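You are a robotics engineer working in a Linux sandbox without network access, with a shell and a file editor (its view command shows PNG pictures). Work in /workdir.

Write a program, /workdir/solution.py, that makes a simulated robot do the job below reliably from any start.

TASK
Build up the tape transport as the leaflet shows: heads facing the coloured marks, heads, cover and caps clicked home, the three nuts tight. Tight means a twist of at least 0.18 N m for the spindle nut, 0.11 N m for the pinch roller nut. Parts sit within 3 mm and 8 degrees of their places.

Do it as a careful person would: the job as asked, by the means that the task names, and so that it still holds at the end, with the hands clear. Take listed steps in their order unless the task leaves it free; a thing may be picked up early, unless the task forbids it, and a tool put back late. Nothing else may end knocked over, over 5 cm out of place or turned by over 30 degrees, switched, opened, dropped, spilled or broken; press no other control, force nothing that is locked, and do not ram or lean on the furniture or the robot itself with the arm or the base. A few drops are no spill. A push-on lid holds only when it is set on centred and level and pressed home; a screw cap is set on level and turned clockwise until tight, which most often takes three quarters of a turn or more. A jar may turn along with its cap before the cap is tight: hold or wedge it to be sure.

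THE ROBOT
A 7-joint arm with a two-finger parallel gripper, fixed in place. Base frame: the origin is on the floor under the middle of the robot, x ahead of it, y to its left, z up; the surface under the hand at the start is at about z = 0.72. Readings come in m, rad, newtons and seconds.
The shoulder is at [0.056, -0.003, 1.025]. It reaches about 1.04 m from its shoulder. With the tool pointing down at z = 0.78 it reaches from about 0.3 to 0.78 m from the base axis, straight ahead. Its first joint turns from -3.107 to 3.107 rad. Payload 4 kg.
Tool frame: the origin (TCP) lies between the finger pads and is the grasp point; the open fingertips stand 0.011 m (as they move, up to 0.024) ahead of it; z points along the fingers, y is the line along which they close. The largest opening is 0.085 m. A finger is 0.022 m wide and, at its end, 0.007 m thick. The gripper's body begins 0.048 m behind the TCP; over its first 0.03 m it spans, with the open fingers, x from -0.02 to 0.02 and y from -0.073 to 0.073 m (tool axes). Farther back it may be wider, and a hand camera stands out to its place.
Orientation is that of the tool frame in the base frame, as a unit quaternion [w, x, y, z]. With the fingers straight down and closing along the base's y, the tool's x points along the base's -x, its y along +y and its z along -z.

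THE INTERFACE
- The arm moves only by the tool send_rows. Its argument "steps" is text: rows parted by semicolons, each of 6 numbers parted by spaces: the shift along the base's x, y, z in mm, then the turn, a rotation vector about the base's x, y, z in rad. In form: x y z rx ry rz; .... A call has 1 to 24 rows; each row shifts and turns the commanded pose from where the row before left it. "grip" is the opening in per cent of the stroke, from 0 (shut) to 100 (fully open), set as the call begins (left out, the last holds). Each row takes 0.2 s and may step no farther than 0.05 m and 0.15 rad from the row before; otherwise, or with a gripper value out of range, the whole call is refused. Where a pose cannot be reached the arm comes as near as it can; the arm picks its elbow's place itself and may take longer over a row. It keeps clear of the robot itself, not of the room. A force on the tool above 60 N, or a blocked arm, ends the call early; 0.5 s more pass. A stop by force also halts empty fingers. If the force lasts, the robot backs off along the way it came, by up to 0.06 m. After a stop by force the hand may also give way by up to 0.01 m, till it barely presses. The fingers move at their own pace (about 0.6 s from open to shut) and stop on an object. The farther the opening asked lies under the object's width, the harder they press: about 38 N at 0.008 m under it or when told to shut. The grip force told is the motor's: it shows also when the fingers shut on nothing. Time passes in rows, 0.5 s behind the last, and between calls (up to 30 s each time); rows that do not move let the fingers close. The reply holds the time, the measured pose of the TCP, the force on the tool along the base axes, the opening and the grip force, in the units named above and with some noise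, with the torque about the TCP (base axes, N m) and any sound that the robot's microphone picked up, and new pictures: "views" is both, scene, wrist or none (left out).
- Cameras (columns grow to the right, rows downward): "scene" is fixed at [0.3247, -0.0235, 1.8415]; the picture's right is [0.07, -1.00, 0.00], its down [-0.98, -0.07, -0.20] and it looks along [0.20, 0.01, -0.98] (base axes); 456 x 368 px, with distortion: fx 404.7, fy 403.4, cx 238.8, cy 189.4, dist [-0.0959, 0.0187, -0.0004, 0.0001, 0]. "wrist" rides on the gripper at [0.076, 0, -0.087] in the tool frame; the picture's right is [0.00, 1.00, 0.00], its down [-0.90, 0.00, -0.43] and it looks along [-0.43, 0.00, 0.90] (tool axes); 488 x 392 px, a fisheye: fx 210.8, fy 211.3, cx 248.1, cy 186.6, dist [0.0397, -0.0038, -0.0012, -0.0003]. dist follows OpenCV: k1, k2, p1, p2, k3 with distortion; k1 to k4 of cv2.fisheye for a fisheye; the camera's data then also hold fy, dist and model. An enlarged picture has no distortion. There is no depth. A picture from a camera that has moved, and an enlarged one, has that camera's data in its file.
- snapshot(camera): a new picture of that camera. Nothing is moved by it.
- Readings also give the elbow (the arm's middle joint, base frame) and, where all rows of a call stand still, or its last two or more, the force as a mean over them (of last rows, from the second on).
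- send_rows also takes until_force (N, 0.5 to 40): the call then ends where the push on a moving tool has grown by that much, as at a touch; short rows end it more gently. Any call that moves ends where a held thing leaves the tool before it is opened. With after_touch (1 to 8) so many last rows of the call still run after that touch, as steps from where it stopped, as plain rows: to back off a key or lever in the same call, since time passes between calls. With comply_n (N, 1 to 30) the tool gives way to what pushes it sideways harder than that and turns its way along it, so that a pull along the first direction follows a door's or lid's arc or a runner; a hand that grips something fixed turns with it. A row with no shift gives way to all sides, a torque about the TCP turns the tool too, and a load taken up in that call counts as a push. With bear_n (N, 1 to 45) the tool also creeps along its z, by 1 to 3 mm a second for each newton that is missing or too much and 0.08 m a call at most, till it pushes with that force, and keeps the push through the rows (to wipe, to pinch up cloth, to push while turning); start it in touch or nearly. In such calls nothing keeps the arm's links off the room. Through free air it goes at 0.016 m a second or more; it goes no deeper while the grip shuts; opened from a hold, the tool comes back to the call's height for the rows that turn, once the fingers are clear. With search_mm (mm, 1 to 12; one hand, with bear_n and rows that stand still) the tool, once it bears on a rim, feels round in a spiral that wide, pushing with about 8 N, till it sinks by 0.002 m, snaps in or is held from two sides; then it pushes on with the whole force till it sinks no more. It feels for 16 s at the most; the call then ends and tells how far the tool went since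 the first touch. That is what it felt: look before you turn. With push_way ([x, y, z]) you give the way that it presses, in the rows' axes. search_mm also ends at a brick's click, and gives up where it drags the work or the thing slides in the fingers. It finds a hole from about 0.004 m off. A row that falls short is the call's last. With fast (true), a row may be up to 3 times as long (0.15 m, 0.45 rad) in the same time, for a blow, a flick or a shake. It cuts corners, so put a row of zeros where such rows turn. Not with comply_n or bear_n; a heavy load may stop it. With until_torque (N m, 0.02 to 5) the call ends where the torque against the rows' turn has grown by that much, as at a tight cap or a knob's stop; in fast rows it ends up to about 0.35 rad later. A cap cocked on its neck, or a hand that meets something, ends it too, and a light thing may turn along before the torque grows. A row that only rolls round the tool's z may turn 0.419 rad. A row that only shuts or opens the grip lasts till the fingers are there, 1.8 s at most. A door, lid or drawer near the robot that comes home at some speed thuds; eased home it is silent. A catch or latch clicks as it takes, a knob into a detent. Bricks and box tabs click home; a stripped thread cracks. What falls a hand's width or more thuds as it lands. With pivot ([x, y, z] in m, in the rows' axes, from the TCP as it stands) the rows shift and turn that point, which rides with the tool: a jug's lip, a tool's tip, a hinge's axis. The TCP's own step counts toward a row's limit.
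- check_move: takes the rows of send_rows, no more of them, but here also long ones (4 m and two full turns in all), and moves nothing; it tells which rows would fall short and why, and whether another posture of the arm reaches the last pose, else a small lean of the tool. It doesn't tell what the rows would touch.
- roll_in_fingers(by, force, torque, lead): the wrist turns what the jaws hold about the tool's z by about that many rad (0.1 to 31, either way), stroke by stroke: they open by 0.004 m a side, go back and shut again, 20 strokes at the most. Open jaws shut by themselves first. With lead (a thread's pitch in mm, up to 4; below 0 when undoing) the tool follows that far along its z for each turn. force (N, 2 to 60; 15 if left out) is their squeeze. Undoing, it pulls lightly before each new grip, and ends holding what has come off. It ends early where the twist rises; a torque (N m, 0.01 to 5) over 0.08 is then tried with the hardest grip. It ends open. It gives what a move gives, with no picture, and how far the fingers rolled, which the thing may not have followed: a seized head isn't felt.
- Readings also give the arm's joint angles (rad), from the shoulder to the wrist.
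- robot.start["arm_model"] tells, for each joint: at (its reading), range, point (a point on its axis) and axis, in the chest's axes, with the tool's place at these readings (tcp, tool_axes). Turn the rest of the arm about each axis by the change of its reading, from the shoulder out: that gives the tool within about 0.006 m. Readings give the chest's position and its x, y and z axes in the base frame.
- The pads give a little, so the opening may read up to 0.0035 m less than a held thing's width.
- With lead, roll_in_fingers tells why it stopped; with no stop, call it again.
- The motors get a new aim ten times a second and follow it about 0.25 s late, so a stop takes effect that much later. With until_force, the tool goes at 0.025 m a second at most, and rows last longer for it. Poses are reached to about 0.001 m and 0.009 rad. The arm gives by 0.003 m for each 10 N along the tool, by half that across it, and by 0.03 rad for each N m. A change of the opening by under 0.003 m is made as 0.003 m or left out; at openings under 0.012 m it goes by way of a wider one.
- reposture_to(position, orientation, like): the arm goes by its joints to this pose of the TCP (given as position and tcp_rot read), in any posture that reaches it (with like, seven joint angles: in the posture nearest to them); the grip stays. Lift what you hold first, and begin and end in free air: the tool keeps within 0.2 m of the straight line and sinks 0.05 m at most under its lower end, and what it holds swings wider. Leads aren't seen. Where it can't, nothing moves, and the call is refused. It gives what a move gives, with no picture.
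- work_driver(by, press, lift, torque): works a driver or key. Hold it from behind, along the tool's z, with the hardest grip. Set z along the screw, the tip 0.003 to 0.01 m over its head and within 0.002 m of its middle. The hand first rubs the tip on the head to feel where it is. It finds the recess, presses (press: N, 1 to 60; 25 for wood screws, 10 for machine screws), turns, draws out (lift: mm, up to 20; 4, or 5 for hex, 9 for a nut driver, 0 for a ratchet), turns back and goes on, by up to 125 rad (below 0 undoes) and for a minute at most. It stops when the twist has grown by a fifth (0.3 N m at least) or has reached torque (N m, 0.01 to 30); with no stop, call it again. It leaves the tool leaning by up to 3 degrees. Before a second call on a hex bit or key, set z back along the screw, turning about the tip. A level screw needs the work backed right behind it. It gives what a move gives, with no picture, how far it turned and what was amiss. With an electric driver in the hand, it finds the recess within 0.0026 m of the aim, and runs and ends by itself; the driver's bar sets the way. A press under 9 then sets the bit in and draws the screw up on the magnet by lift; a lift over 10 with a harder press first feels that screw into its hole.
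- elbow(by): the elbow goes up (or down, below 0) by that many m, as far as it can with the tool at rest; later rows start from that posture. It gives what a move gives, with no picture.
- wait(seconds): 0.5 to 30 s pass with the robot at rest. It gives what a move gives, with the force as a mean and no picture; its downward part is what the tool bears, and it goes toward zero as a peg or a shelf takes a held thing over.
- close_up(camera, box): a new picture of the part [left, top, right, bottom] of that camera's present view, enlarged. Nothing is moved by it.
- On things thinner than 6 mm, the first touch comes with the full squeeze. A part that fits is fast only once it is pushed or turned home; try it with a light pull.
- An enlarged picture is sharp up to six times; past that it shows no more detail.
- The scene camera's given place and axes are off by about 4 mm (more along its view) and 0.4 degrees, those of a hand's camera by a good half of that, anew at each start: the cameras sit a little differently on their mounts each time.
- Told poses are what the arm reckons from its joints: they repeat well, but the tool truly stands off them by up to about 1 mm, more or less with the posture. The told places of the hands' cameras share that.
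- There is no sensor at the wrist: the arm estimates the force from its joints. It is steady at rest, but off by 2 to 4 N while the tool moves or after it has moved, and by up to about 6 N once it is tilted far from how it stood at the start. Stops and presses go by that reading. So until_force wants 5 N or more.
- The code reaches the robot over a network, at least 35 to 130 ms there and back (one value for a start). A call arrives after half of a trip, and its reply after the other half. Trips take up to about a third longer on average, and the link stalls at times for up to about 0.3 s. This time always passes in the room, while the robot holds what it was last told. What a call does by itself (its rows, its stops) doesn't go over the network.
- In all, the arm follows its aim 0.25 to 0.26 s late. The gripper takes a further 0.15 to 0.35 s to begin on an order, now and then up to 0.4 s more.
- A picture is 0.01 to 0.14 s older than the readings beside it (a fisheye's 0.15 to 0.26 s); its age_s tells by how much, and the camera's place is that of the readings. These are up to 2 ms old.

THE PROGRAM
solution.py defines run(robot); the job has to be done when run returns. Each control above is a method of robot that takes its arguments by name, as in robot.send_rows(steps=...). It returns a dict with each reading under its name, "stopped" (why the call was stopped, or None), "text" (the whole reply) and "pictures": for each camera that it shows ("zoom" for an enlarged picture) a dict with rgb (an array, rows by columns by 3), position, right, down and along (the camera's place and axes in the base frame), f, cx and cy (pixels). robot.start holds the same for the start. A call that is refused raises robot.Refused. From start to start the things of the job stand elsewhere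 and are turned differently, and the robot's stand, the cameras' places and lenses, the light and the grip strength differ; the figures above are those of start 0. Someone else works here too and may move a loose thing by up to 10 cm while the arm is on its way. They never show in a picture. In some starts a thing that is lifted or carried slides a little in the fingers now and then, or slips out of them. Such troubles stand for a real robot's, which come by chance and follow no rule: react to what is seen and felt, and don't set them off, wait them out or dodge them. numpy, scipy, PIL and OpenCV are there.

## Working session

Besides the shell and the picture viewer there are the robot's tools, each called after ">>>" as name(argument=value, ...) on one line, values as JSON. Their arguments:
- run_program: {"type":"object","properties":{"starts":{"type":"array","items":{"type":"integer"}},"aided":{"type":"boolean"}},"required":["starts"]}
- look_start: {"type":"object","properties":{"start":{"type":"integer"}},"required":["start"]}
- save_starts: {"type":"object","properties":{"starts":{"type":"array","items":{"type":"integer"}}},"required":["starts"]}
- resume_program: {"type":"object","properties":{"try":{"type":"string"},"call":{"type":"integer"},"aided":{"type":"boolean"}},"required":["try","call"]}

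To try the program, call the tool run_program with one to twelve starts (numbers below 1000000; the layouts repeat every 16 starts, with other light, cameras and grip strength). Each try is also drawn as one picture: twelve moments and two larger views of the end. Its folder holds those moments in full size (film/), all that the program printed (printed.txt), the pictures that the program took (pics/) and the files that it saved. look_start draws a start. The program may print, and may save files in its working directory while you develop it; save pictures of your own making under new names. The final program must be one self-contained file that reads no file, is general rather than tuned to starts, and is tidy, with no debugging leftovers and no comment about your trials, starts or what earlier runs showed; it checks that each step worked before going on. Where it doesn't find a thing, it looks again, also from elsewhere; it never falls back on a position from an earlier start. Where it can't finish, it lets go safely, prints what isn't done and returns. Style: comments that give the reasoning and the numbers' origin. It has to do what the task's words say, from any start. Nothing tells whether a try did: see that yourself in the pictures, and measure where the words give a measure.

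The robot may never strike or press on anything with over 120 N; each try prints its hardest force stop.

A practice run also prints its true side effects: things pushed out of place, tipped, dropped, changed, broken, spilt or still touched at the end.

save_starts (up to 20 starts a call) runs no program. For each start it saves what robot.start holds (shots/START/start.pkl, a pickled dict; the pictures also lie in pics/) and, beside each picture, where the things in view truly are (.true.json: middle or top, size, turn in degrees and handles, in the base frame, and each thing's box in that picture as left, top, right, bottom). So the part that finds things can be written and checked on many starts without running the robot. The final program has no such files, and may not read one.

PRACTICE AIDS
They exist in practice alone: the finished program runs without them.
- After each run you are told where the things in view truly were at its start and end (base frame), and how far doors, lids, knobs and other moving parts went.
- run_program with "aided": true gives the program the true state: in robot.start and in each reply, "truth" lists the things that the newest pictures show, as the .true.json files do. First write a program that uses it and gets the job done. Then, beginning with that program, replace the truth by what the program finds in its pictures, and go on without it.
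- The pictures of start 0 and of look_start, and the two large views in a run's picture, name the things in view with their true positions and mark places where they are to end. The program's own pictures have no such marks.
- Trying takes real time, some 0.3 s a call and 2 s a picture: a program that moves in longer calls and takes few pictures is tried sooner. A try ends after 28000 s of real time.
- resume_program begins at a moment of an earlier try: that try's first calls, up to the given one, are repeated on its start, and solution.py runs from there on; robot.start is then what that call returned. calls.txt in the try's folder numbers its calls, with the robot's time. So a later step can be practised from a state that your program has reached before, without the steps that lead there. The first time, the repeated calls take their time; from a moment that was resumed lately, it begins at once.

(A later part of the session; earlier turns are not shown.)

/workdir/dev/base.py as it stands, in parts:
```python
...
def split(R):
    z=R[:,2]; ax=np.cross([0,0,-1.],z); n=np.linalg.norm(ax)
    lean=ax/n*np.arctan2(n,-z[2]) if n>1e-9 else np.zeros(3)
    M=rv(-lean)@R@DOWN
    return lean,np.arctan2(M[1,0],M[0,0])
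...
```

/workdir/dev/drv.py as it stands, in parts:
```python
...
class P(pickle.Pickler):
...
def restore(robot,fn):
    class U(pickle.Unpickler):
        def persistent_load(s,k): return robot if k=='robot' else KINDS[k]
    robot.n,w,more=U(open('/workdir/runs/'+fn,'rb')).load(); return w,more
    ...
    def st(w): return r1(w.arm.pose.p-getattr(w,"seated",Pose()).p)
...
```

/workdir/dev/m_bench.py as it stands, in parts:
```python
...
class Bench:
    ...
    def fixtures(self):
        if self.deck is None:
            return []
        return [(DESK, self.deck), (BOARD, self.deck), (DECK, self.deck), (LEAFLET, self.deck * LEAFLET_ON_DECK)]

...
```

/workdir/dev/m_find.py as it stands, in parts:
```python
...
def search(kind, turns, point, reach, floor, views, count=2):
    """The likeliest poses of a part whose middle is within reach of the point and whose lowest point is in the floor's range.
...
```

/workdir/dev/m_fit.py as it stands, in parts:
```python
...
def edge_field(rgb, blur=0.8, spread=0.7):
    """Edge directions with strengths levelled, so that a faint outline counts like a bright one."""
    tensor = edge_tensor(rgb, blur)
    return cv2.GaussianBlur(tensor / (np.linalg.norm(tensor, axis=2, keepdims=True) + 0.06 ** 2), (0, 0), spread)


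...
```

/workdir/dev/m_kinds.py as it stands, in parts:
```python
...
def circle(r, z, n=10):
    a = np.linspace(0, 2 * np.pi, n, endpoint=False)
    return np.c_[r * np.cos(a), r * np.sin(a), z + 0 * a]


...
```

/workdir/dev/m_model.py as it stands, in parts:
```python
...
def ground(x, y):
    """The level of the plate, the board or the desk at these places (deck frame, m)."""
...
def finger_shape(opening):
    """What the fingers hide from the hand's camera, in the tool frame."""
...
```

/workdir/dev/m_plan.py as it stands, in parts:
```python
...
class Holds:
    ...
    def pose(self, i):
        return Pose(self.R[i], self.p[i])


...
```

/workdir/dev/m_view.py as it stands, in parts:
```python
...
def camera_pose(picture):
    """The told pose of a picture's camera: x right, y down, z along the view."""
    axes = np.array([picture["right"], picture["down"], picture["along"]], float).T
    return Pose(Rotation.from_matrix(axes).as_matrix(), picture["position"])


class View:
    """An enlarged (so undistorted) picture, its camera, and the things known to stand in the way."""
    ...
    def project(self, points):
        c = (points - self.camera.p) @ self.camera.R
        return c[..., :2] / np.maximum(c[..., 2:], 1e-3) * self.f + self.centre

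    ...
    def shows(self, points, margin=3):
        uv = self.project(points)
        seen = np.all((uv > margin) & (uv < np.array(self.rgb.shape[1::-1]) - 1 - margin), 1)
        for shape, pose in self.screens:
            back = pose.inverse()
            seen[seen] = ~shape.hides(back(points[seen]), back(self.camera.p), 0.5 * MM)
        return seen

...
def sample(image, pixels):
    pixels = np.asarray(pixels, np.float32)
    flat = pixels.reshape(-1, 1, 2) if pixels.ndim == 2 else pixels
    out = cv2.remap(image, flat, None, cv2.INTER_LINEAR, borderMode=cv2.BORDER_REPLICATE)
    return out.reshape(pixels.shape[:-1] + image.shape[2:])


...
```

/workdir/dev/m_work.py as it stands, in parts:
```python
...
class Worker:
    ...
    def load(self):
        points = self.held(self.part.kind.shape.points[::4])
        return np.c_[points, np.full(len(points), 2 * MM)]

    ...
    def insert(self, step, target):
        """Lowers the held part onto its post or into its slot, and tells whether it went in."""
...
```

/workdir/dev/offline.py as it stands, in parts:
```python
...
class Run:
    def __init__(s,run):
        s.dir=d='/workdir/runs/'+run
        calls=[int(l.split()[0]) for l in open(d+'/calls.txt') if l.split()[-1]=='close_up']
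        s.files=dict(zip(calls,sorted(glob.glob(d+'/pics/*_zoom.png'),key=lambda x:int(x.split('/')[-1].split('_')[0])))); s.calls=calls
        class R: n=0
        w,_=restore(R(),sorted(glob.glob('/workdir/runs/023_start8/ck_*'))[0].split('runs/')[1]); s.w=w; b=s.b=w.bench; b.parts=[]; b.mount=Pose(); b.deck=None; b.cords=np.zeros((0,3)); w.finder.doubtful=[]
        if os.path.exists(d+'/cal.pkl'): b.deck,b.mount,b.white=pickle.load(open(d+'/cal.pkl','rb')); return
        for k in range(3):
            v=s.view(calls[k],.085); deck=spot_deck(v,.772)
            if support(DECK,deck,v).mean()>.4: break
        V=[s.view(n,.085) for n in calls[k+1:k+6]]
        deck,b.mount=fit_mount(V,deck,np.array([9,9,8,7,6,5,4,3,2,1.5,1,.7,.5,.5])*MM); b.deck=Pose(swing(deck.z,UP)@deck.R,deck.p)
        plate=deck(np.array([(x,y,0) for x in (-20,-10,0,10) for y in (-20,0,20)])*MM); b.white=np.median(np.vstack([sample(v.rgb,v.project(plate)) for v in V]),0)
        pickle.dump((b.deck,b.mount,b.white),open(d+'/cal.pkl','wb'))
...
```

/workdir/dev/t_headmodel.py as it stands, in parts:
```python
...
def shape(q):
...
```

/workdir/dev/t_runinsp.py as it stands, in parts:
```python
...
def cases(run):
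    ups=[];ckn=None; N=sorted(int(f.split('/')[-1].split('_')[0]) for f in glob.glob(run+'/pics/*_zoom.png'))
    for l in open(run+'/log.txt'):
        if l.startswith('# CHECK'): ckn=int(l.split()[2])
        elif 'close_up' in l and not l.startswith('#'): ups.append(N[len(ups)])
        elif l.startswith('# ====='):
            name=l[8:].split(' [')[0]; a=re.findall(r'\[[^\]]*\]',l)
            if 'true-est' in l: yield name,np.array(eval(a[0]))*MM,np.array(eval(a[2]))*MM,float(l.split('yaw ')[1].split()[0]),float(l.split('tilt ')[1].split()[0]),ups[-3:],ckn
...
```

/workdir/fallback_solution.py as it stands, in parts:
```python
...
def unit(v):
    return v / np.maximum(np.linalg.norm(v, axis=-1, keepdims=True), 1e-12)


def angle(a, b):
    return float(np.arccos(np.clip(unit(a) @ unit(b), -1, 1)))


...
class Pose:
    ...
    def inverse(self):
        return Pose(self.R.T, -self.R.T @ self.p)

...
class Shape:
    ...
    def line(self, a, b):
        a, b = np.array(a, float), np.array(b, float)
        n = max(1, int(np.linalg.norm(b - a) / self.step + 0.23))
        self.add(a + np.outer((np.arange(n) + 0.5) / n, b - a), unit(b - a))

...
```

```bash
cd /workdir; for s in 0 1 2 3 4 5 6 7 8 9 10 11; do echo -n "$s: drops $(grep -c '^# DROP' runs/035_start$s/log.txt) "; grep "^# STEP" runs/035_start$s/log.txt | awk '{ if ($3=="ok") printf "%s:%s ", $4, $NF; else printf "[F%s] ", $4}'; echo; done; grep -h "STEP FAILED" runs/035_*/log.txt; tail -5 runs/035_start3/log.txt | cut -c1-250; cat runs/035_start3/printed.txt; ls -la runs/035_start3 | head -5; free -m; nproc
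```

```text
0: drops 6 0:44 1:72 [F2] 3:26 4:40 5:46 6:19 7:21 8:20 9:23 10:54 11:29 12:22 13:66 
1: drops 13 0:78 1:46 [F2] 3:48 4:42 5:44 6:41 7:42 [F8] 9:45 10:43 11:42 12:48 13:136 
2: drops 10 0:92 1:112 2:27 3:49 4:45 5:42 6:25 [F7] [F8] 9:46 10:19 11:23 12:47 13:45 
3: drops 2 0:86 
4: drops 9 0:88 1:51 [F2] 3:47 4:22 5:44 6:21 7:170 8:42 9:21 10:62 11:43 12:52 13:24 
5: drops 8 0:69 1:45 2:44 3:71 4:66 5:27 6:18 7:25 8:119 9:86 10:22 11:48 12:119 13:45 
6: drops 10 0:77 1:51 2:67 3:33 4:23 5:41 6:20 7:44 8:23 9:73 10:64 11:43 12:42 13:144 
7: drops 11 0:71 1:78 2:115 3:46 4:45 5:42 6:43 7:43 8:50 9:26 10:56 11:20 12:42 13:25 
8: drops 10 0:135 1:70 [F2] 3:29 4:24 5:41 6:46 7:67 8:23 9:24 10:45 11:51 12:42 13:42 
9: drops 7 0:46 1:51 [F2] 3:24 4:45 5:22 6:20 7:22 8:142 9:208 10:29 11:19 12:22 13:113 
10: drops 8 0:45 1:75 2:90 3:107 4:44 5:21 6:56 7:47 8:20 9:45 10:40 11:115 12:44 13:25 
11: drops 9 0:116 1:98 2:73 3:44 4:20 5:151 6:34 7:79 8:71 9:20 10:21 [F11] 12:45 13:134 
# STEP FAILED 2 the play head is nowhere in sight 326 [([138.1, -73.6, -29.9], -101.0, 90)]
# STEP FAILED 2 the play head is nowhere in sight 411 [([18.9, 1.4, 10.8], -105.0, 90)]
# STEP FAILED 8 the roller cap couldn't be fitted 707 [([-51.5, 124.1, 54.8], 159.0, 0), ([-49.5, 125.1, 25.8], -82.0, 0)]
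# STEP FAILED 11 the reel table is nowhere in sight 287 [([-35.1, -124.9, 12.0], -111.0, 0), ([52.6, 83.3, 12.0], 93.0, 0)]
# STEP FAILED 7 the pinch roller nut is nowhere in sight 298 [([-74.4, -70.0, 32.5], 162.0, 0)]
# STEP FAILED 8 the roller cap couldn't be fitted 715 [([-50.7, 122.1, 55.5], 40.0, 1), ([-50.7, 124.1, 27.5], -95.0, 0)]
# STEP FAILED 2 the play head is nowhere in sight 346 [([22.3, -38.1, 10.1], -146.0, 90)]
# STEP FAILED 2 the play head is nowhere in sight 325 [([120.4, -66.0, -29.3], -162.0, 90)]
# STEP FAILED 2 the play head is nowhere in sight 289 [([70.1, -12.6, 10.9], 15.0, 90)]
243 [865s cpu0.0] close_up {'camera': 'wrist', 'box': [159, 97, 254, 192]}
244 [866s cpu0.1] send_rows {'grip': 70.59, 'n': 8, 'd': [-44.87, 56.95, -0.11, 0.0, 0.0, -0.52]} -> [0.3894, 0.1246, 0.8848] F[-1.0, -3.5, 0.3] w0.0604 g0.1 j=[0.2, 0.3, -0.2, 2.1, 0.1, 0.8, -2.0] 
245 [867s cpu0.0] close_up {'camera': 'wrist', 'box': [104, 64, 196, 160]}
246 [868s cpu0.4] send_rows {'grip': 70.59, 'n': 17, 'd': [-4.51, -28.27, 0.17, -0.0, -0.0, 1.83]} -> [0.3845, 0.0953, 0.8842] F[-2.4, 0.7, 0.9] w0.0604 g0.1 j=[-0.2, 0.4, -0.6, 2.1, 0.3, 0.8, -0.3] 
247 [870s cpu0.0] close_up {'camera': 'wrist', 'box': [262, 38, 365, 134]}
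total 7700
drwxr-xr-x   4 agent agent    4096 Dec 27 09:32 .
drwxr-xr-x 121 agent agent    4096 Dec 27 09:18 ..
-rw-r--r--   1 agent agent  349408 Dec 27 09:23 0052_sight.png
-rw-r--r--   1 agent agent  385477 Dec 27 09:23 0059_held.png
               total        used        free      shared  buff/cache   available
Mem:            3984         373        2932          13         932        3610
Swap:              0           0           0
2
```

```bash
cd /workdir; cat > dev/st.sh <<'E'
# usage: st.sh RUN STEP [lines]  condensed log of one step of a stress run
awk -v k=$2 '/^# CHECKPOINT/{c++} /^[0-9]/{n=$1} c==k+1&&/^# /&&!/^# (local|CHECK|=====|SETBACK)/{ $1=""; print n $0}' /workdir/runs/$1/log.txt | cut -c1-${W:-150} | head -${3:-40}
E
echo "== 1/8"; sh dev/st.sh 035_start1 8 30; echo "== 2/7"; sh dev/st.sh 035_start2 7 14;  echo "== 2/8"; sh dev/st.sh 035_start2 8 30; echo "== 11/5"; sh dev/st.sh 035_start11 5 45
```

```text
== 1/8
803 inspect roller cap [-44.2, -245.1, -33.7] -> ('roller cap', 0.81) true-est [2.0, 1.3, -0.5] yaw -110.0 tilt 0 z [0.732, 0.744]
803 plan w18 sp12 final=True cost 1.1 lean 0/0 [0.0, 0.0, 28.7]
805 sighted roller cap 0.91 [-0.1, 0.7, 0.3] true-est [1.6, 1.4, 0.3] yaw -110.0 tilt 0 z [0.732, 0.744]
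811 DROP roller cap [-49.6, 124.6, 63.5]
813 PRINT dropped; trying again
814 RECOVERED [-49.8, 123.8, 44.0]
826 inspect roller cap [-90.0, -0.0, 10.0] -> None true-est [40.9, 125.0, 17.8] yaw -82.0 tilt 0 z [0.794, 0.806]
832 inspect roller cap [-66.0, -88.0, 10.0] -> None true-est [-48.8, -117.9, -44.2] yaw 7.0 tilt 0 z [0.732, 0.744]
838 inspect roller cap [-88.0, 26.0, 10.0] -> None true-est [38.8, 99.0, 17.8] yaw -82.0 tilt 0 z [0.794, 0.806]
844 inspect roller cap [-90.0, 52.0, 10.0] -> None true-est [40.7, 73.0, 17.8] yaw -82.0 tilt 0 z [0.794, 0.806]
850 inspect roller cap [-354.0, 384.0, -42.0] -> None true-est [303.6, -259.9, 69.8] yaw -82.0 tilt 0 z [0.794, 0.806]
888 inspect roller cap [-68.0, -528.0, -42.0] -> None true-est [-45.3, 322.1, 7.8] yaw 7.0 tilt 0 z [0.732, 0.744]
894 inspect roller cap [-70.0, -488.0, -42.0] -> None true-est [-43.5, 282.1, 7.8] yaw 7.0 tilt 0 z [0.732, 0.744]
900 inspect roller cap [52.0, 76.0, 10.0] -> None true-est [-101.4, 49.5, 17.8] yaw -82.0 tilt 0 z [0.794, 0.806]
906 inspect roller cap [-90.0, -6.0, 10.0] -> None true-est [40.9, 131.0, 17.8] yaw -82.0 tilt 0 z [0.794, 0.806]
912 inspect roller cap [112.0, -216.0, -20.0] -> None true-est [-226.4, 10.7, -14.2] yaw 7.0 tilt 0 z [0.732, 0.744]
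918 inspect roller cap [112.0, -330.0, -20.0] -> None true-est [-226.0, 124.7, -14.2] yaw 7.0 tilt 0 z [0.732, 0.744]
924 inspect roller cap [-116.2, -206.8, -32.5] -> ('roller cap', 0.83) true-est [1.7, 0.7, -1.7] yaw 7.0 tilt 0 z [0.732, 0.744]
924 plan w18 sp12 final=True cost 1.0 lean 0/0 [0.0, 0.0, 28.7]
926 sighted roller cap 0.89 [-0.1, 0.0, 0.1] true-est [1.5, 1.2, -0.6] yaw 7.0 tilt 0 z [0.732, 0.744]
931 held 0.84 tool [0.5, 0.1, -0.1] [ 0.01 -0.02 0. ] world [0.5, -0.2, 0.1] true-est [1.1, 0.9, -0.5] yaw 42.0 tilt 0 z [0.812, 0.824]
936 bear 6 [0.5, -0.5, 13.1] -> [0.8, -0.6, 12.8] [ 0. -1. 5.]
936 insert False [0.8, -0.6, 12.8]
939 held 0.81 tool [0.0, -0.0, -0.2] [ 0. -0.02 0. ] world [0.0, 0.0, 0.2] true-est [0.5, 1.6, -0.2] yaw 42.0 tilt 1 z [0.811, 0.824]
943 bear 15 [-0.1, 0.1, 13.2] -> [-0.1, -0.4, 13.0] [-0. -1. 7.] the tool went since the first touch: [0.0003, -0.0006, -0.0001]
944 bear 6 [-0.1, -0.4, 13.0] -> [-0.1, -0.5, 13.0] [ 1. -0. 6.]
944 insert False [-0.1, -0.5, 13.0]
947 held 0.84 tool [-0.1, -0.0, -0.2] [ 0. -0.03 0. ] world [-0.1, 0.0, 0.2] true-est [0.1, 0.8, -0.6] yaw 42.0 tilt 0 z [0.811, 0.823]
953 bear 15 [-0.6, -0.2, 12.8] -> [-0.3, -0.7, 12.6] [ 0. -1. 7.] the tool went since the first touch: [0.0001, -0.0004, -0.0002]
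954 bear 6 [-0.3, -0.7, 12.6] -> [-0.2, -0.6, 12.6] [ 1. -1. 6.]
== 2/7
443 inspect pinch roller nut [-181.7, -202.2, -45.9] -> ('pinch roller nut', 0.81) true-est [-0.5, 0.0, 0.3] yaw 144.0 tilt 0 z [0.72, 0.733]
443 plan w23 sp12 final=True cost 0.9 lean 5/5 [-1.9, 0.0, 28.6]
445 sighted pinch roller nut 0.91 [-0.3, -0.1, 0.2] true-est [-0.4, 0.1, 0.2] yaw 144.0 tilt 0 z [0.72, 0.733]
450 DROP pinch roller nut [-89.5, -88.3, 49.7]
452 PRINT dropped; trying again
453 RECOVERED [-74.3, -70.2, 44.8]
465 inspect pinch roller nut [112.0, -218.0, -20.0] -> None true-est [-186.1, 148.3, 52.5] yaw 162.0 tilt 0 z [0.798, 0.811]
471 inspect pinch roller nut [28.0, 6.0, 10.0] -> None true-est [-102.5, -75.8, 22.5] yaw 162.0 tilt 0 z [0.798, 0.811]
477 inspect pinch roller nut [28.0, -12.0, 10.0] -> None true-est [-102.5, -57.8, 22.5] yaw 162.0 tilt 0 z [0.798, 0.811]
483 inspect pinch roller nut [50.0, 74.0, 10.0] -> None true-est [-124.6, -143.8, 22.5] yaw 162.0 tilt 0 z [0.798, 0.811]
489 inspect pinch roller nut [-90.0, 20.0, 10.0] -> None true-est [15.5, -90.0, 22.5] yaw 162.0 tilt 0 z [0.798, 0.811]
495 inspect pinch roller nut [-90.0, 46.0, 10.0] -> None true-est [15.4, -116.0, 22.5] yaw 162.0 tilt 0 z [0.798, 0.811]
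531 inspect pinch roller nut [-90.0, -4.0, 10.0] -> None true-est [15.5, -66.0, 22.5] yaw 162.0 tilt 0 z [0.798, 0.811]
537 inspect pinch roller nut [32.0, 0.0, 10.0] -> None true-est [-106.5, -69.8, 22.5] yaw 162.0 tilt 0 z [0.798, 0.811]
== 2/8
745 inspect roller cap [-257.4, -249.3, -45.2] -> ('roller cap', 0.91) true-est [-0.7, 0.0, -1.3] yaw -164.0 tilt 0 z [0.72, 0.732]
745 plan w18 sp12 final=True cost 1.6 lean 10/10 [-0.1, 0.0, 29.0]
747 sighted roller cap 0.91 [0.5, -0.0, -0.3] true-est [-0.6, -0.1, -1.3] yaw -164.0 tilt 0 z [0.72, 0.732]
755 DROP roller cap [-63.7, 99.9, 65.1]
757 PRINT dropped; trying again
758 RECOVERED [-52.3, 121.8, 45.7]
770 inspect roller cap [50.0, -72.0, 10.0] -> None true-est [-98.4, 195.2, 20.5] yaw -94.0 tilt 23 z [0.793, 0.813]
776 inspect roller cap [26.0, 12.0, 10.0] -> None true-est [-74.5, 111.2, 20.5] yaw -94.0 tilt 23 z [0.793, 0.813]
782 inspect roller cap [26.0, -6.0, 10.0] -> None true-est [-74.5, 129.2, 20.5] yaw -94.0 tilt 23 z [0.793, 0.813]
788 inspect roller cap [-90.0, 26.0, 10.0] -> None true-est [41.5, 97.0, 20.5] yaw -94.0 tilt 23 z [0.793, 0.813]
794 inspect roller cap [-90.0, 54.0, 10.0] -> None true-est [41.4, 69.0, 20.5] yaw -94.0 tilt 23 z [0.793, 0.813]
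801 inspect roller cap [-90.0, -2.0, 10.0] -> None true-est [41.5, 125.0, 20.5] yaw -94.0 tilt 23 z [0.793, 0.813]
839 inspect roller cap [128.0, -504.0, -42.0] -> None true-est [-187.7, 204.4, 7.5] yaw 62.0 tilt 0 z [0.732, 0.744]
845 inspect roller cap [60.0, -82.0, 10.0] -> None true-est [-108.4, 205.3, 20.5] yaw -94.0 tilt 23 z [0.793, 0.813]
851 inspect roller cap [54.0, 76.0, 10.0] -> None true-est [-102.6, 47.2, 20.5] yaw -94.0 tilt 23 z [0.793, 0.813]
857 inspect roller cap [-90.0, -6.0, 10.0] -> None true-est [41.5, 129.0, 20.5] yaw -94.0 tilt 23 z [0.793, 0.813]
863 inspect roller cap [30.0, -10.0, 10.0] -> None true-est [-78.5, 133.2, 20.5] yaw -94.0 tilt 23 z [0.793, 0.813]
869 inspect roller cap [114.0, -222.0, -20.0] -> None true-est [-174.1, -77.7, -14.5] yaw 62.0 tilt 0 z [0.732, 0.744]
875 inspect roller cap [-59.7, -299.9, -33.6] -> ('roller cap', 0.84) true-est [-0.4, 0.0, -1.0] yaw 62.0 tilt 0 z [0.732, 0.744]
875 plan w18 sp12 final=True cost 1.0 lean 0/0 [0.0, 0.0, 27.7]
878 sighted roller cap 0.92 [0.7, -0.1, -0.4] true-est [-0.2, 0.0, -1.7] yaw 62.0 tilt 0 z [0.732, 0.744]
885 held 0.82 tool [-2.1, -0.2, 1.2] [-0. -0. -0.] world [-1.9, -0.9, -1.2] true-est [-0.3, -0.0, -0.0] yaw 117.0 tilt 0 z [0.812, 0.824]
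889 bear 6 [-0.2, 0.2, 15.9] -> [0.2, 0.1, 13.0] [-3. -1. 5.]
889 insert False [0.2, 0.1, 13.0]
892 held 0.84 tool [0.0, -0.0, -0.0] [ 0.01 -0.02 -0. ] world [-0.0, 0.0, 0.0] true-est [-0.2, 0.2, -0.4] yaw 116.0 tilt 0 z [0.812, 0.824]
896 bear 15 [0.2, -0.4, 13.2] -> [0.1, -0.8, 13.1] [-1. 1. 7.] the tool went since the first touch: [-0.0003, -0.0004, -0.0001]
897 bear 6 [0.1, -0.8, 13.1] -> [0.1, -0.1, 13.1] [-2. -2. 6.]
897 insert False [0.1, -0.1, 13.1]
900 held 0.79 tool [0.3, -0.0, -0.4] [ 0.01 -0.01 0. ] world [0.2, 0.2, 0.4] true-est [-0.9, 0.0, -0.3] yaw 116.0 tilt 1 z [0.812, 0.824]
904 bear 15 [-0.3, 0.5, 13.5] -> [0.0, 0.8, 13.4] [-1. 1. 7.] the tool went since the first touch: [0.0001, 0.0003, 0.0]
== 11/5
401 inspect guide roller [-76.0, -392.8, -36.3] -> ('guide roller', 0.77) true-est [0.4, 0.9, -0.7] yaw 168.0 tilt 38 z [0.72, 0.751]
401 plan w25 sp12 final=True cost 2.1 lean 33/5 [6.0, 0.0, 30.7]
404 sighted guide roller 0.75 [0.6, -0.4, 0.8] true-est [0.1, 1.0, 0.4] yaw 168.0 tilt 38 z [0.72, 0.751]
409 DROP guide roller [-67.0, -209.6, 23.9]
411 PRINT dropped; trying again
412 RECOVERED [-63.7, -121.7, 51.2]
424 inspect guide roller [28.0, 6.0, 10.0] -> None true-est [-90.3, -178.8, -42.0] yaw 135.0 tilt 0 z [0.732, 0.748]
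430 inspect guide roller [28.0, -12.0, 10.0] -> None true-est [-90.3, -160.8, -42.0] yaw 135.0 tilt 0 z [0.732, 0.748]
436 inspect guide roller [110.0, -270.0, -20.0] -> None true-est [-171.9, 97.4, -12.0] yaw 135.0 tilt 0 z [0.732, 0.748]
442 inspect guide roller [-102.0, -394.0, -42.0] -> ('spindle nut', 0.45) true-est [-27.7, 23.0, 4.0] yaw 133.0 tilt 40 z [0.717, 0.751]
448 inspect guide roller [112.0, -218.0, -20.0] -> None true-est [-174.0, 45.4, -12.0] yaw 135.0 tilt 0 z [0.732, 0.748]
454 inspect guide roller [-90.0, 20.0, 10.0] -> None true-est [27.7, -192.9, -42.0] yaw 135.0 tilt 0 z [0.732, 0.748]
490 inspect guide roller [30.0, 10.0, 10.0] -> None true-est [-92.3, -182.7, -42.0] yaw 135.0 tilt 0 z [0.732, 0.748]
496 inspect guide roller [-90.0, -6.0, 10.0] -> ('reel table', 0.43) true-est [27.7, -166.9, -42.0] yaw 135.0 tilt 0 z [0.732, 0.748]
502 inspect guide roller [114.0, -220.0, -20.0] -> None true-est [-175.9, 47.4, -12.0] yaw 135.0 tilt 0 z [0.732, 0.748]
508 inspect guide roller [52.0, 76.0, 10.0] -> None true-est [-114.4, -248.7, -42.0] yaw 135.0 tilt 0 z [0.732, 0.748]
514 inspect guide roller [-50.0, 116.0, 10.0] -> None true-est [-12.5, -288.9, -42.0] yaw 135.0 tilt 0 z [0.732, 0.748]
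520 inspect guide roller [112.0, -332.0, -20.0] -> None true-est [-173.8, 159.4, -12.0] yaw 135.0 tilt 0 z [0.732, 0.748]
526 inspect guide roller [-130.0, -371.6, -38.7] -> ('guide roller', 0.65) true-est [0.3, 0.6, 0.7] yaw 133.0 tilt 40 z [0.717, 0.751]
526 plan w25 sp12 final=True cost 1.7 lean 29/10 [3.8, 0.0, 29.8]
529 sighted guide roller 0.81 [-0.1, 0.4, -0.2] true-est [0.7, 0.6, -0.4] yaw 133.0 tilt 40 z [0.717, 0.751]
539 held 0.7 tool [0.1, 0.3, -0.5] [-0.02 0. -0. ] world [0.1, -0.3, 0.5] true-est [-1.0, 0.7, -0.9] yaw -13.0 tilt 1 z [0.812, 0.829]
543 insert True [0.2, -0.2, 0.3]
546 sighted guide roller 0.84 [0.2, 0.4, -0.1] true-est [-0.5, 1.1, -0.0] yaw -12.0 tilt 0 z [0.776, 0.792]
546 STEP ok 5 guide roller 151
```

```bash
cd /workdir; echo "== 11/6"; sh dev/st.sh 035_start11 6 22; grep -n "stopped" runs/035_start11/log.txt | grep -i "force" | grep -v "until_force" | cut -c1-330 | head -3; grep "^# survey" runs/035_start11/log.txt; for c in "1 13" "4 7" "5 8" "5 12" "6 13" "8 0" "9 8" "9 9" "9 13" "10 11" "11 13" "7 2" "2 1" "10 3"; do set -- $c; echo "== $1/$2"; W=125 sh dev/st.sh 035_start$1 $2 200 | grep -v "sighted\|held\|bear\|RECOV\|plan\|insert\|dropped" | awk '/-> None/{printf "%s ", $1; e=$0; next} {if(e)print "None"; e=""; print}' | sed 's/true-est//; s/ z \[.*//' | cut -c1-110; done
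```

```text
== 11/6
552 inspect guide roller [112.0, -218.0, -20.0] -> None true-est [-174.0, 45.4, -12.0] yaw 135.0 tilt 0 z [0.732, 0.748]
558 inspect guide roller [20.8, 396.3, -38.3] -> ('reel table', 0.63) true-est [-71.8, -271.1, 50.3] yaw -12.0 tilt 0 z [0.776, 0.792]
564 inspect guide roller [39.5, 228.0, -33.3] -> ('guide roller', 0.59) true-est [-90.2, -102.7, 45.3] yaw -12.0 tilt 0 z [0.776, 0.792]
564 plan w25 sp12 final=True cost 0.5 lean 0/0 [0.0, 0.0, 29.1]
566 sighted guide roller 0.62 [-0.4, -0.3, 0.3] true-est [-90.8, -103.0, 44.0] yaw -12.0 tilt 0 z [0.776, 0.792]
573 held 0.53 tool [1.2, 0.5, -0.7] [-0.01 -0.2 -0. ] world [1.2, -0.5, 0.7] true-est [-27.3, -47.1, -80.8] yaw 135.0 tilt 0 z [0.732, 0.748]
577 bear 10 [-0.6, 0.1, 26.3] -> [-2.0, -0.6, 2.1] [0. 0. 2.] the tool went since the first touch: [-0.0007, -0.0004, -0.0235] | stopped in row 2: it 
577 insert True [-2.0, -0.6, 2.1]
580 sighted guide roller 0.76 [0.5, 0.2, -0.1] true-est [-26.1, -46.9, -44.0] yaw 135.0 tilt 0 z [0.732, 0.748]
580 STEP ok 6 guide roller 34
800:# SETBACK None | stopped in row 7: the force on the tool changed by as much as was asked; the commanded pose now lies on the row's line, as far along as the tool got
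817:# SETBACK None | stopped in row 7: the force on the tool changed by as much as was asked; the commanded pose now lies on the row's line, as far along as the tool got
836:# SETBACK None | stopped in row 7: the force on the tool changed by as much as was asked; the commanded pose now lies on the row's line, as far along as the tool got
# survey [('head cover', 0.74), ('pinch roller', 0.72), ('reel table', 0.58), ('pinch roller nut', 0.71), ('spindle nut', 0.62), ('roller cap', 0.66), ('roller cap', 0.63), ('spindle nut', 0.71), ('reel table', 0.54), ('guide roller', 0.52), ('guide roller', 0.59), ('play head', 0.55), ('erase head', 0.56), ('record head', 0.66)] 1
== 1/13
1696 inspect spindle nut [-128.4, 239.7, -37.3] -> ('spindle nut', 0.76)  [-0.5, 1.2, -2.0] yaw 74.0 tilt 35
1704 DROP spindle nut [-129.4, 239.1, -9.3]
1719 inspect spindle nut [-138.0, 234.0, -42.0] -> ('spindle nut', 0.74)  [-0.9, -2.2, 3.8] yaw 97.0 tilt 90
1743 inspect spindle nut [70.0, 0.0, 10.1] -> ('spindle nut', 0.73)  [-1.1, 0.5, -4.4] yaw 147.0 tilt 180
1756 PRINT the spindle nut slides past its thread, so it is upside down; trying again
1770 inspect spindle nut [70.0, -0.0, 6.5] -> ('spindle nut', 0.7)  [-1.1, 1.5, -0.8] yaw 141.0 tilt 180
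1790 inspect spindle nut [70.0, 0.0, 13.6] -> ('spindle nut', 0.8)  [-5.1, -0.5, 0.2] yaw -175.0 tilt 90
1811 inspect spindle nut [70.0, 0.0, 12.6] -> ('spindle nut', 0.76)  [-2.1, -0.5, -6.8] yaw 123.0 tilt 0
1826 STEP ok 13 spindle nut 136
1856 PRINT The tape transport is built up.
1857 DONE 4599 cpu 559
== 4/7
671 inspect pinch roller nut [-15.5, -273.9, -33.7] -> ('pinch roller nut', 0.79)  [0.1, -0.3, -1.2] yaw -172.
679 DROP pinch roller nut [-74.0, -70.0, 52.7]
694 700 706 712 718 724 761 767 773 779 785 791 828 None
834 inspect pinch roller nut [-56.0, -54.0, 10.0] -> ('pinch roller nut', 0.74)  [-17.7, -16.2, 22.1] yaw -154
835 STEP ok 7 pinch roller nut 170
== 5/8
415 inspect roller cap [-103.5, -193.4, -34.7] -> ('roller cap', 0.7)  [0.8, 0.8, 0.9] yaw 147.0 tilt 0
423 DROP roller cap [-74.6, -20.2, 65.2]
438 444 450 456 462 499 505 None
511 inspect roller cap [-74.0, -0.0, 18.0] -> ('roller cap', 0.85)  [4.6, 1.5, 25.2] yaw -155.0 tilt 0
528 STEP ok 8 roller cap 119
== 5/12
690 inspect spindle nut [-155.8, 239.7, -45.8] -> ('spindle nut', 0.73)  [1.5, 0.5, 1.1] yaw -67.0 tilt 0
697 DROP spindle nut [29.1, 99.4, 52.6]
712 None
718 inspect spindle nut [62.0, 34.0, 10.0] -> ('spindle nut', 0.67)  [0.5, 1.0, -3.8] yaw 118.0 tilt 180
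732 PRINT the spindle nut slides past its thread, so it is upside down; trying again
746 inspect spindle nut [18.0, -0.0, 6.7] -> ('spindle nut', 0.71)  [-0.4, -0.1, -0.5] yaw -169.0 tilt 180
767 inspect spindle nut [18.0, 0.0, 13.6] -> ('spindle nut', 0.67)  [-0.4, -0.1, 0.6] yaw -165.0 tilt 90
788 inspect spindle nut [18.0, -0.0, 6.5] -> ('spindle nut', 0.75)  [0.6, -0.1, -0.3] yaw 166.0 tilt 0
803 STEP ok 12 spindle nut 119
== 6/13
651 inspect spindle nut [-159.1, 198.0, -45.7] -> ('spindle nut', 0.79)  [-0.3, -0.1, 0.2] yaw 108.0 tilt 0
657 DROP spindle nut [-141.6, 175.2, 23.8]
672 678 None
684 inspect spindle nut [-172.0, 146.0, -42.0] -> ('spindle nut', 0.72)  [-1.4, 0.9, -4.4] yaw 93.0 tilt 180
697 PRINT the spindle nut slides past its thread, so it is upside down; trying again
711 inspect spindle nut [18.0, 0.0, 6.5] -> ('spindle nut', 0.69)  [-0.5, 1.8, -1.0] yaw 69.0 tilt 180
713 PRINT the spindle nut isn't where it was; trying again
720 inspect spindle nut [18.3, 0.4, 6.5] -> ('spindle nut', 0.72)  [-0.8, 1.4, -0.9] yaw 69.0 tilt 180
722 PRINT the spindle nut isn't where it was; trying again
729 inspect spindle nut [18.3, 0.8, 6.5] -> ('spindle nut', 0.74)  [-0.7, 1.0, -1.0] yaw 69.0 tilt 180
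752 inspect spindle nut [18.0, 0.0, 13.6] -> ('spindle nut', 0.74)  [-0.5, 0.8, -0.0] yaw -150.0 tilt 90
773 inspect spindle nut [18.0, 0.0, 6.5] -> ('spindle nut', 0.74)  [-0.5, 0.8, -0.9] yaw -105.0 tilt 0
789 STEP ok 13 spindle nut 144
822 PRINT The tape transport is built up.
823 DONE 1862 cpu 249
== 8/0
50 inspect erase head [72.4, -201.2, -32.4] -> ('erase head', 0.68)  [-1.8, 0.1, 1.2] yaw -162.0 tilt 90
57 PRINT what the fingers shut on hasn't the width of the erase head; trying again
64 inspect erase head [70.5, -201.6, -32.0] -> ('erase head', 0.67)  [-0.9, -0.5, 0.8] yaw -164.0 tilt 90
72 DROP erase head [62.2, -177.7, 30.8]
88 inspect erase head [10.0, -178.0, -30.0] -> ('erase head', 0.67)  [5.6, 3.8, -1.3] yaw -112.0 tilt 90
113 inspect erase head [18.0, 0.0, 8.8] -> ('erase head', 0.71)  [-0.6, -2.2, -0.1] yaw 44.0 tilt 90
148 PRINT the erase head doesn't go in; trying again
162 inspect erase head [18.0, -0.0, 14.4] -> ('erase head', 0.6)  [2.4, -0.2, -0.7] yaw -81.0 tilt 0
179 STEP ok 0 erase head 135
== 9/8
571 inspect roller cap [-81.3, -268.6, -34.3] -> ('roller cap', 0.86)  [-0.8, 0.5, 0.2] yaw 22.0 tilt 0
577 DROP roller cap [-61.3, -15.9, 63.4]
592 598 604 610 616 653 659 665 671 677 683 None
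689 inspect roller cap [-91.4, -203.5, -34.3] -> ('roller cap', 0.88)  [-1.0, 0.4, 0.2] yaw 142.0 tilt 0
707 STEP ok 8 roller cap 142
== 9/9
744 750 756 762 768 774 None
811 inspect roller cap [-56.0, -10.0, 18.0] -> ('roller cap', 0.84)  [-4.9, 12.0, 24.9] yaw 61.0 tilt 0
818 DROP roller cap [-60.1, 2.6, 73.6]
833 839 845 851 857 863 None
899 inspect roller cap [-58.0, -18.0, 18.0] -> ('roller cap', 0.86)  [1.1, 3.0, 24.9] yaw 59.0 tilt 0
915 STEP ok 9 roller cap 208
== 9/13
991 inspect spindle nut [-111.1, 248.0, -34.6] -> ('spindle nut', 0.74)  [-1.6, -0.2, 0.6] yaw -112.0 tilt 0
998 DROP spindle nut [38.9, -57.1, 54.6]
1013 inspect spindle nut [26.0, -24.0, 10.0] -> ('spindle nut', 0.68)  [-1.9, 0.2, -4.1] yaw -166.0 tilt 180
1024 PRINT the spindle nut slides past its thread, so it is upside down; trying again
1038 inspect spindle nut [18.0, -0.0, 6.6] -> ('spindle nut', 0.69)  [-1.0, -0.8, -0.7] yaw 177.0 tilt 180
1061 inspect spindle nut [18.0, -0.0, 13.6] -> ('spindle nut', 0.65)  [4.0, 1.2, 0.3] yaw 178.0 tilt 90
1081 inspect spindle nut [18.0, -0.0, 10.1] -> ('spindle nut', 0.74)  [0.0, 0.2, -4.2] yaw -166.0 tilt 0
1098 STEP ok 13 spindle nut 113
1131 PRINT The tape transport is built up.
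1132 DONE 2667 cpu 477
== 10/11
641 inspect reel table [38.6, 227.7, -34.6] -> ('reel table', 0.54)  [2.0, 0.8, 2.0] yaw -90.0 tilt 0
650 DROP reel table [40.8, 199.8, 20.4]
665 671 677 683 None
689 inspect reel table [44.0, 220.0, -30.0] -> ('reel table', 0.51)  [-0.4, -2.5, -2.6] yaw 94.0 tilt 180
711 inspect reel table [18.0, 0.0, 27.0] -> ('reel table', 0.51)  [-0.1, -0.5, -0.6] yaw 45.0 tilt 90
734 inspect reel table [18.0, 0.0, 8.0] -> ('reel table', 0.59)  [-1.1, 0.5, -0.6] yaw -20.0 tilt 0
750 STEP ok 11 reel table 115
== 11/13
1110 inspect spindle nut [-131.7, 239.3, -39.1] -> ('spindle nut', 0.75)  [-1.0, 0.7, 0.1] yaw 11.0 tilt 30
1118 DROP spindle nut [-78.8, 148.4, 54.4]
1133 1139 None
1145 inspect spindle nut [-76.0, 100.0, 10.0] -> ('spindle nut', 0.74)  [-0.5, 1.1, -4.0] yaw -48.0 tilt 180
1158 PRINT the spindle nut slides past its thread, so it is upside down; trying again
1172 inspect spindle nut [18.0, -0.0, 6.5] -> ('spindle nut', 0.7)  [-0.3, 1.2, -0.5] yaw -127.0 tilt 180
1174 PRINT the spindle nut isn't where it was; trying again
1181 inspect spindle nut [17.9, 0.5, 6.7] -> ('spindle nut', 0.75)  [-0.2, 0.7, -0.7] yaw -127.0 tilt 180
1203 inspect spindle nut [18.0, 0.0, 13.6] -> ('spindle nut', 0.63)  [1.7, 1.2, 0.4] yaw -150.0 tilt 90
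1223 inspect spindle nut [18.0, 0.0, 6.5] -> ('spindle nut', 0.79)  [-0.3, 0.2, -0.5] yaw 117.0 tilt 0
1238 STEP ok 13 spindle nut 134
1268 PRINT The tape transport is built up.
1269 DONE 2600 cpu 426
== 7/2
199 inspect play head [171.6, -36.6, -30.6] -> ('play head', 0.78)  [-0.1, 0.4, -0.7] yaw -42.0 tilt 90
201 PRINT the play head isn't where it was; trying again
208 None
220 inspect play head [148.0, 18.0, -30.0] -> ('play head', 0.76)  [5.3, 1.8, -1.3] yaw -44.0 tilt 90
228 DROP play head [68.9, 8.0, 36.7]
243 inspect play head [16.0, 8.0, 10.0] -> ('play head', 0.62)  [-0.6, 2.6, 0.7] yaw 168.0 tilt 90
265 inspect play head [18.0, 0.0, 8.8] -> ('play head', 0.65)  [-2.6, 2.6, -0.1] yaw 60.0 tilt 90
285 inspect play head [18.0, 0.0, 8.8] -> ('play head', 0.75)  [-0.6, 1.6, -0.1] yaw 42.0 tilt 90
308 STEP ok 2 play head 115
== 2/1
143 inspect record head [183.5, -295.6, -32.6] -> ('record head', 0.65)  [-0.5, 0.1, 1.1] yaw 172.0 tilt 90
151 DROP record head [182.9, -296.0, 2.3]
166 inspect record head [190.0, -290.0, -30.0] -> ('record head', 0.56)  [-3.0, -1.5, 0.5] yaw -65.0 tilt 90
188 inspect record head [18.0, 0.0, 11.3] -> ('record head', 0.56)  [0.5, -0.8, -0.9] yaw -76.0 tilt 90
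211 inspect record head [18.0, 0.0, 8.8] -> ('record head', 0.67)  [0.5, 0.2, -0.3] yaw -107.0 tilt 90
231 inspect record head [18.0, 0.0, 8.8] -> ('record head', 0.58)  [0.5, -0.8, -0.3] yaw -131.0 tilt 90
249 STEP ok 1 record head 112
== 10/3
262 inspect head cover [146.3, 250.9, -31.1] -> ('head cover', 0.7)  [-0.7, 0.7, 4.5] yaw -87.0 tilt 0
269 DROP head cover [43.5, 49.4, 62.1]
284 290 296 302 None
338 inspect head cover [27.3, 14.2, 26.8] -> ('head cover', 0.69)  [3.5, -1.8, -13.4] yaw -75.0 tilt 0
362 PRESS True
362 STEP ok 3 head cover 107
```

```bash
cd /workdir
cat > dev/logs.py <<'E'
"""loader for stress-run logs"""
import sys,glob,re,json,time,pickle
from drv import *
from PIL import Image
class R: n=0
class Log:
    def __init__(s,run):
        s.run=run; s.dir=d='/workdir/runs/'+run; s.lines=L=open(d+'/log.txt').read().split('\n')
        N=sorted(glob.glob(d+'/pics/*_zoom.png'),key=lambda x:int(x.split('/')[-1].split('_')[0]))
        s.ups=[]; s.inspects=[]; s.drops=[]; s.over=[]; ckn=None; grip=None; k=-1; n=0; s.grip={}
        for l in L:
            if l[:1].isdigit():
                n=int(l.split()[0]); g=re.search(r" w([\d.]+) g",l)
                if g: grip=float(g.group(1))
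                if ' close_up ' in l:
                    s.ups.append(n); s.grip[n]=grip
                    if grip is not None and grip<.0155 and grip>.009:
                        if s.over and s.over[-1]['ups'][-1]==s.ups[-2]: s.over[-1]['ups'].append(n)
                        else: s.over.append(dict(ups=[n],ck=ckn,k=k))
            elif l.startswith('# CHECK'): ckn=int(l.split()[2]); k+=1
            elif l.startswith('# DROP'): s.drops.append((n,k))
            elif l.startswith('# inspect'):
                name=l[10:].split(' [')[0]; a=re.findall(r'\[[^\]]*\]',l); at=np.array(eval(a[0]))*MM; res=eval(l.split('-> ')[1].split(' true-est')[0].replace(' None','') if 'true-est' in l else l.split('-> ')[1].rsplit(' ',1)[0])
                t=dict(off=np.array(eval(a[1]))*MM,yaw=float(l.split('yaw ')[1].split()[0]),tilt=float(l.split('tilt ')[1].split()[0].replace('None','0')),z=eval(a[2])) if 'true-est' in l else None
                s.inspects.append(dict(n=n,name=name,at=at,res=res,truth=t,ups=s.ups[-3:],ck=ckn,k=k))
        s.files=dict(zip(s.ups,N))
    def worker(s,ck): return restore(R(),f'{s.run}/ck_{ck}.pkl')[0]
    def view(s,b,n):
        f=s.files[n]; p=json.load(open(f[:-4]+'.json')); p['rgb']=np.array(Image.open(f).convert('RGB'))
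        told=camera_pose(p); v=View(p,told*b.mount); v.tool=told*b.told_camera.inverse(); v.screens=[(finger_shape(s.grip[n]),v.tool)]+b.fixtures()[2:]; return v
def runs(pat): return [Log(d.split('runs/')[1]) for d in sorted(glob.glob('/workdir/runs/'+pat))]
E
cat > /tmp/a.py <<'E'
import sys; sys.path.insert(0,'/workdir/dev')
from logs import *
for g in runs('035_*'):
    print(g.run,[(o['k'],o['ups'][0],len(o['ups'])) for o in g.over if len(o['ups'])>3])
g=Log('035_start11'); b=g.worker(g.over[1]['ck']).bench
o=[o for o in g.over if len(o['ups'])==15]
for a,c in zip(o[0]['ups'],o[1]['ups']):
    A,C=g.view(b,a),g.view(b,c); print((b.deck.inverse()(A.camera.p)*1000).round(),((A.camera.p-C.camera.p)*1000).round(1),round(A.f),round(C.f),round(angle(A.camera.R[:,0],C.camera.R[:,0]),1))
E
python /tmp/a.py
```

```text
035_start0 [(-1, 16, 15), (2, 222, 15), (2, 356, 15), (2, 422, 15)]
035_start1 [(-1, 16, 15), (2, 327, 15), (2, 395, 15), (2, 443, 15), (2, 514, 15), (8, 853, 15)]
035_start10 [(-1, 17, 15), (3, 304, 15)]
035_start11 [(-1, 16, 15), (5, 456, 15), (11, 823, 15), (11, 890, 30), (11, 992, 15)]
035_start2 [(-1, 17, 15), (7, 497, 15), (7, 603, 15), (7, 670, 15), (8, 804, 15)]
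035_start3 [(-1, 16, 15), (1, 189, 15)]
035_start4 [(-1, 17, 15), (2, 267, 15), (2, 399, 15), (2, 465, 15), (7, 726, 15), (7, 793, 15)]
035_start5 [(-1, 16, 15), (8, 464, 15)]
035_start6 [(-1, 16, 15)]
035_start7 [(-1, 16, 15)]
035_start8 [(-1, 16, 15), (2, 310, 15), (2, 443, 15), (2, 510, 15)]
035_start9 [(-1, 16, 15), (2, 301, 15), (2, 367, 15), (8, 618, 15), (9, 709, 15), (9, 776, 15), (9, 865, 15)]
[-220. -401.  289.] [-1.9 -0.4 -0.1] 319 278 0.8
[ -40. -400.  288.] [-1.1 -0.5 -1. ] 297 274 0.8
[ 140. -399.  289.] [-0.7  0.4 -1.1] 290 345 0.8
[ 139. -199.  288.] [-1.8 -0.1 -0.9] 292 344 0.8
[ -40. -200.  289.] [-0.4  0.1  0.1] 290 341 0.8
[-221. -199.  288.] [-2.4  0.4 -1. ] 293 346 0.8
[-219.    1.  288.] [ 0.6  0.2 -1.1] 306 353 0.8
[-41.   1. 288.] [-1.3  1.6 -0.6] 303 349 0.8
[139.  -0. 289.] [-0.4 -1.4  0.3] 300 349 0.8
[140. 200. 289.] [ 0.1 -0.3  0.6] 308 353 0.8
[-39. 201. 289.] [0.8 0.4 0.2] 316 358 0.8
[-220.  200.  288.] [ 1.  -0.9 -0.5] 311 358 0.8
[-220.  400.  289.] [-0.3 -0.6 -0.1] 321 364 0.8
[-40. 400. 289.] [-0.3 -1.5 -0.4] 323 361 0.8
[140. 401. 289.] [ 0.9 -0.4 -0. ] 345 362 0.5
```

```bash
cd /workdir; cat > /tmp/a.py <<'E'
import sys; sys.path.insert(0,'/workdir/dev')
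from logs import *
CASES=[(0,222,(138,-74)),(1,327,(19,1)),(1,853,(-49.5,125)),(11,456,(-62,-173)),(2,497,(-74,-70)),(2,804,(-48,123)),(3,189,(69,-188)),(4,267,(22,-38)),(4,726,(-74,-70)),(5,464,(-69,1.5)),(8,310,(120,-66)),(9,301,(70,-12)),(9,618,(-61,2))]
def enclosure2(view,before,frame,spots):
    eye,level=frame.inverse()(view.camera.p),BOARD_LEVEL*MM+.02
    xs,ys=(eye[k]+np.arange(-300,301)*MM for k in (0,1))
    grid=frame(np.stack(np.broadcast_arrays(xs[:,None],ys[None,:],level),-1))
    now,old=(cv2.resize(edge_field(sample(v.rgb,v.project(grid)),1.0,1.2),(301,301),interpolation=cv2.INTER_AREA) for v in (view,before))
    around=[]
    for a in np.arange(12)*np.pi/6:
        spoke=np.zeros((21,21),np.uint8); ends=[tuple(np.round(10+r*np.array([np.cos(a),np.sin(a)])).astype(int).tolist()) for r in (2.5,10)]
        d=np.float32([np.cos(2*a),np.sin(2*a)]); fresh=now@d-np.maximum(cv2.dilate(old@d,np.ones((3,3))),0)
        around.append(cv2.dilate(fresh,cv2.line(spoke,*ends,1),borderType=cv2.BORDER_REPLICATE))
    weakest=np.sort(around,0)[LO:HI].mean(0)
    on_level=(spots-eye)[...,1::-1]*(eye[2]-level)/(eye[2]-spots[...,2:])
    return sample(np.pad(weakest,1),on_level/(2*MM)+151)
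LO,HI=int(sys.argv[1]),int(sys.argv[2]); ims=[]
for s,n,true in CASES:
    g=Log(f'035_start{s}'); o=[o for o in g.over if o['ups'][0]==n][0]; w=g.worker(o['ck']); b=w.bench; deck=b.deck
    old=[g.view(b,n) for n in g.over[0]['ups']]; new=[g.view(b,n) for n in o['ups']]
    x,y=np.meshgrid(np.arange(-370,400,2)*MM,np.arange(-540,450,2)*MM,indexing='ij'); z=ground(x,y)
    for p in b.parts:
        if p.fitted:
            P=deck.inverse()(p.pose(p.kind.shape.points)); lo,hi=P.min(0),P.max(0); m=(x>lo[0])&(x<hi[0])&(y>lo[1])&(y<hi[1]); z[m]=np.maximum(z[m],hi[2])
    spots=np.dstack([x,y,z+10*MM]); coarse,total,weights=deck(spots[::3,::3]),0,.3
    for v,u in zip(new,old):
        q=coarse.reshape(-1,3)+UP*.006; seen=(v.shows(q,20)&u.shows(q,20)).reshape(coarse.shape[:2]); seen&=unit(v.camera.p-coarse)[...,2]>.7
        weight=cv2.resize(cv2.erode(seen.astype(np.float32),np.ones((3,3))),x.shape[::-1]); total,weights=total+weight*enclosure2(v,u,deck,spots),weights+weight
    r=cv2.GaussianBlur(total/weights,(0,0),1.5); peaks=(r==cv2.dilate(r,np.ones((15,15))))&(r>.08); P=spots[peaks][np.argsort(-r[peaks])]; S=np.sort(r[peaks])[::-1]
    d=np.linalg.norm(P[:,:2]*1000-true,axis=1); i=np.argmin(d)
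    print(s,n,'rank',i,'of',len(P),'off',d[i].round(),'val',S[i].round(2),[(*(p[:2]*1000).round().astype(int).tolist(),round(float(v),2)) for p,v in zip(P[:6],S)])
    im=cv2.cvtColor((np.clip(r*2,0,1)*255).astype(np.uint8),cv2.COLOR_GRAY2BGR); cv2.circle(im,(int((true[1]+540)/2),int((true[0]+370)/2)),10,(0,0,255),1); ims.append(cv2.resize(im[::-1,::-1],(330,256)))
ims+=[0*ims[0]]*(-len(ims)%4); cv2.imwrite('v/a.png',np.vstack([np.hstack(ims[i:i+4]) for i in range(0,len(ims),4)]))
E
time python /tmp/a.py 1 7
```

```text
0 222 rank 0 of 3 off 4.0 val 0.32 [(134, -72, 0.32), (-54, 50, 0.28), (-54, 22, 0.22)]
1 327 rank 2 of 3 off 9.0 val 0.22 [(-56, 50, 0.31), (-58, 22, 0.29), (10, 2, 0.22)]
1 853 rank 0 of 4 off 1.0 val 0.42 [(-50, 124, 0.42), (-76, -68, 0.39), (8, 4, 0.26), (-36, -124, 0.24)]
11 456 rank 0 of 3 off 2.0 val 0.46 [(-60, -174, 0.46), (-76, -70, 0.35), (-342, -234, 0.09)]
2 497 rank 0 of 3 off 2.0 val 0.45 [(-74, -72, 0.45), (-50, 124, 0.28), (-36, -124, 0.23)]
2 804 rank 1 of 4 off 1.0 val 0.41 [(-74, -70, 0.41), (-48, 122, 0.41), (-38, -126, 0.26), (-60, 64, 0.09)]
3 189 rank 1 of 2 off 2.0 val 0.22 [(-58, 50, 0.3), (70, -186, 0.22)]
4 267 rank 2 of 3 off 0.0 val 0.28 [(-58, 20, 0.29), (-54, 50, 0.29), (22, -38, 0.28)]
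4 726 rank 0 of 4 off 2.0 val 0.48 [(-74, -72, 0.48), (-50, 124, 0.3), (22, -38, 0.29), (-36, -124, 0.26)]
5 464 rank 3 of 5 off 1.0 val 0.26 [(-76, -68, 0.38), (-52, 124, 0.32), (-36, -128, 0.27), (-70, 2, 0.26), (-56, -22, 0.1)]
8 310 rank 4 of 6 off 6.0 val 0.15 [(28, -224, 0.51), (-56, 50, 0.26), (-58, 22, 0.19), (122, -76, 0.15), (118, -60, 0.15), (-348, 250, 0.09)]
9 301 rank 2 of 3 off 3.0 val 0.25 [(-58, 50, 0.28), (-58, 20, 0.27), (68, -10, 0.25)]
9 618 rank 4 of 5 off 4.0 val 0.25 [(-74, -68, 0.42), (-50, 124, 0.3), (-36, -124, 0.29), (68, -10, 0.29), (-58, 4, 0.25)]
real	0m31.886s
user	0m29.854s
sys	0m1.351s
```

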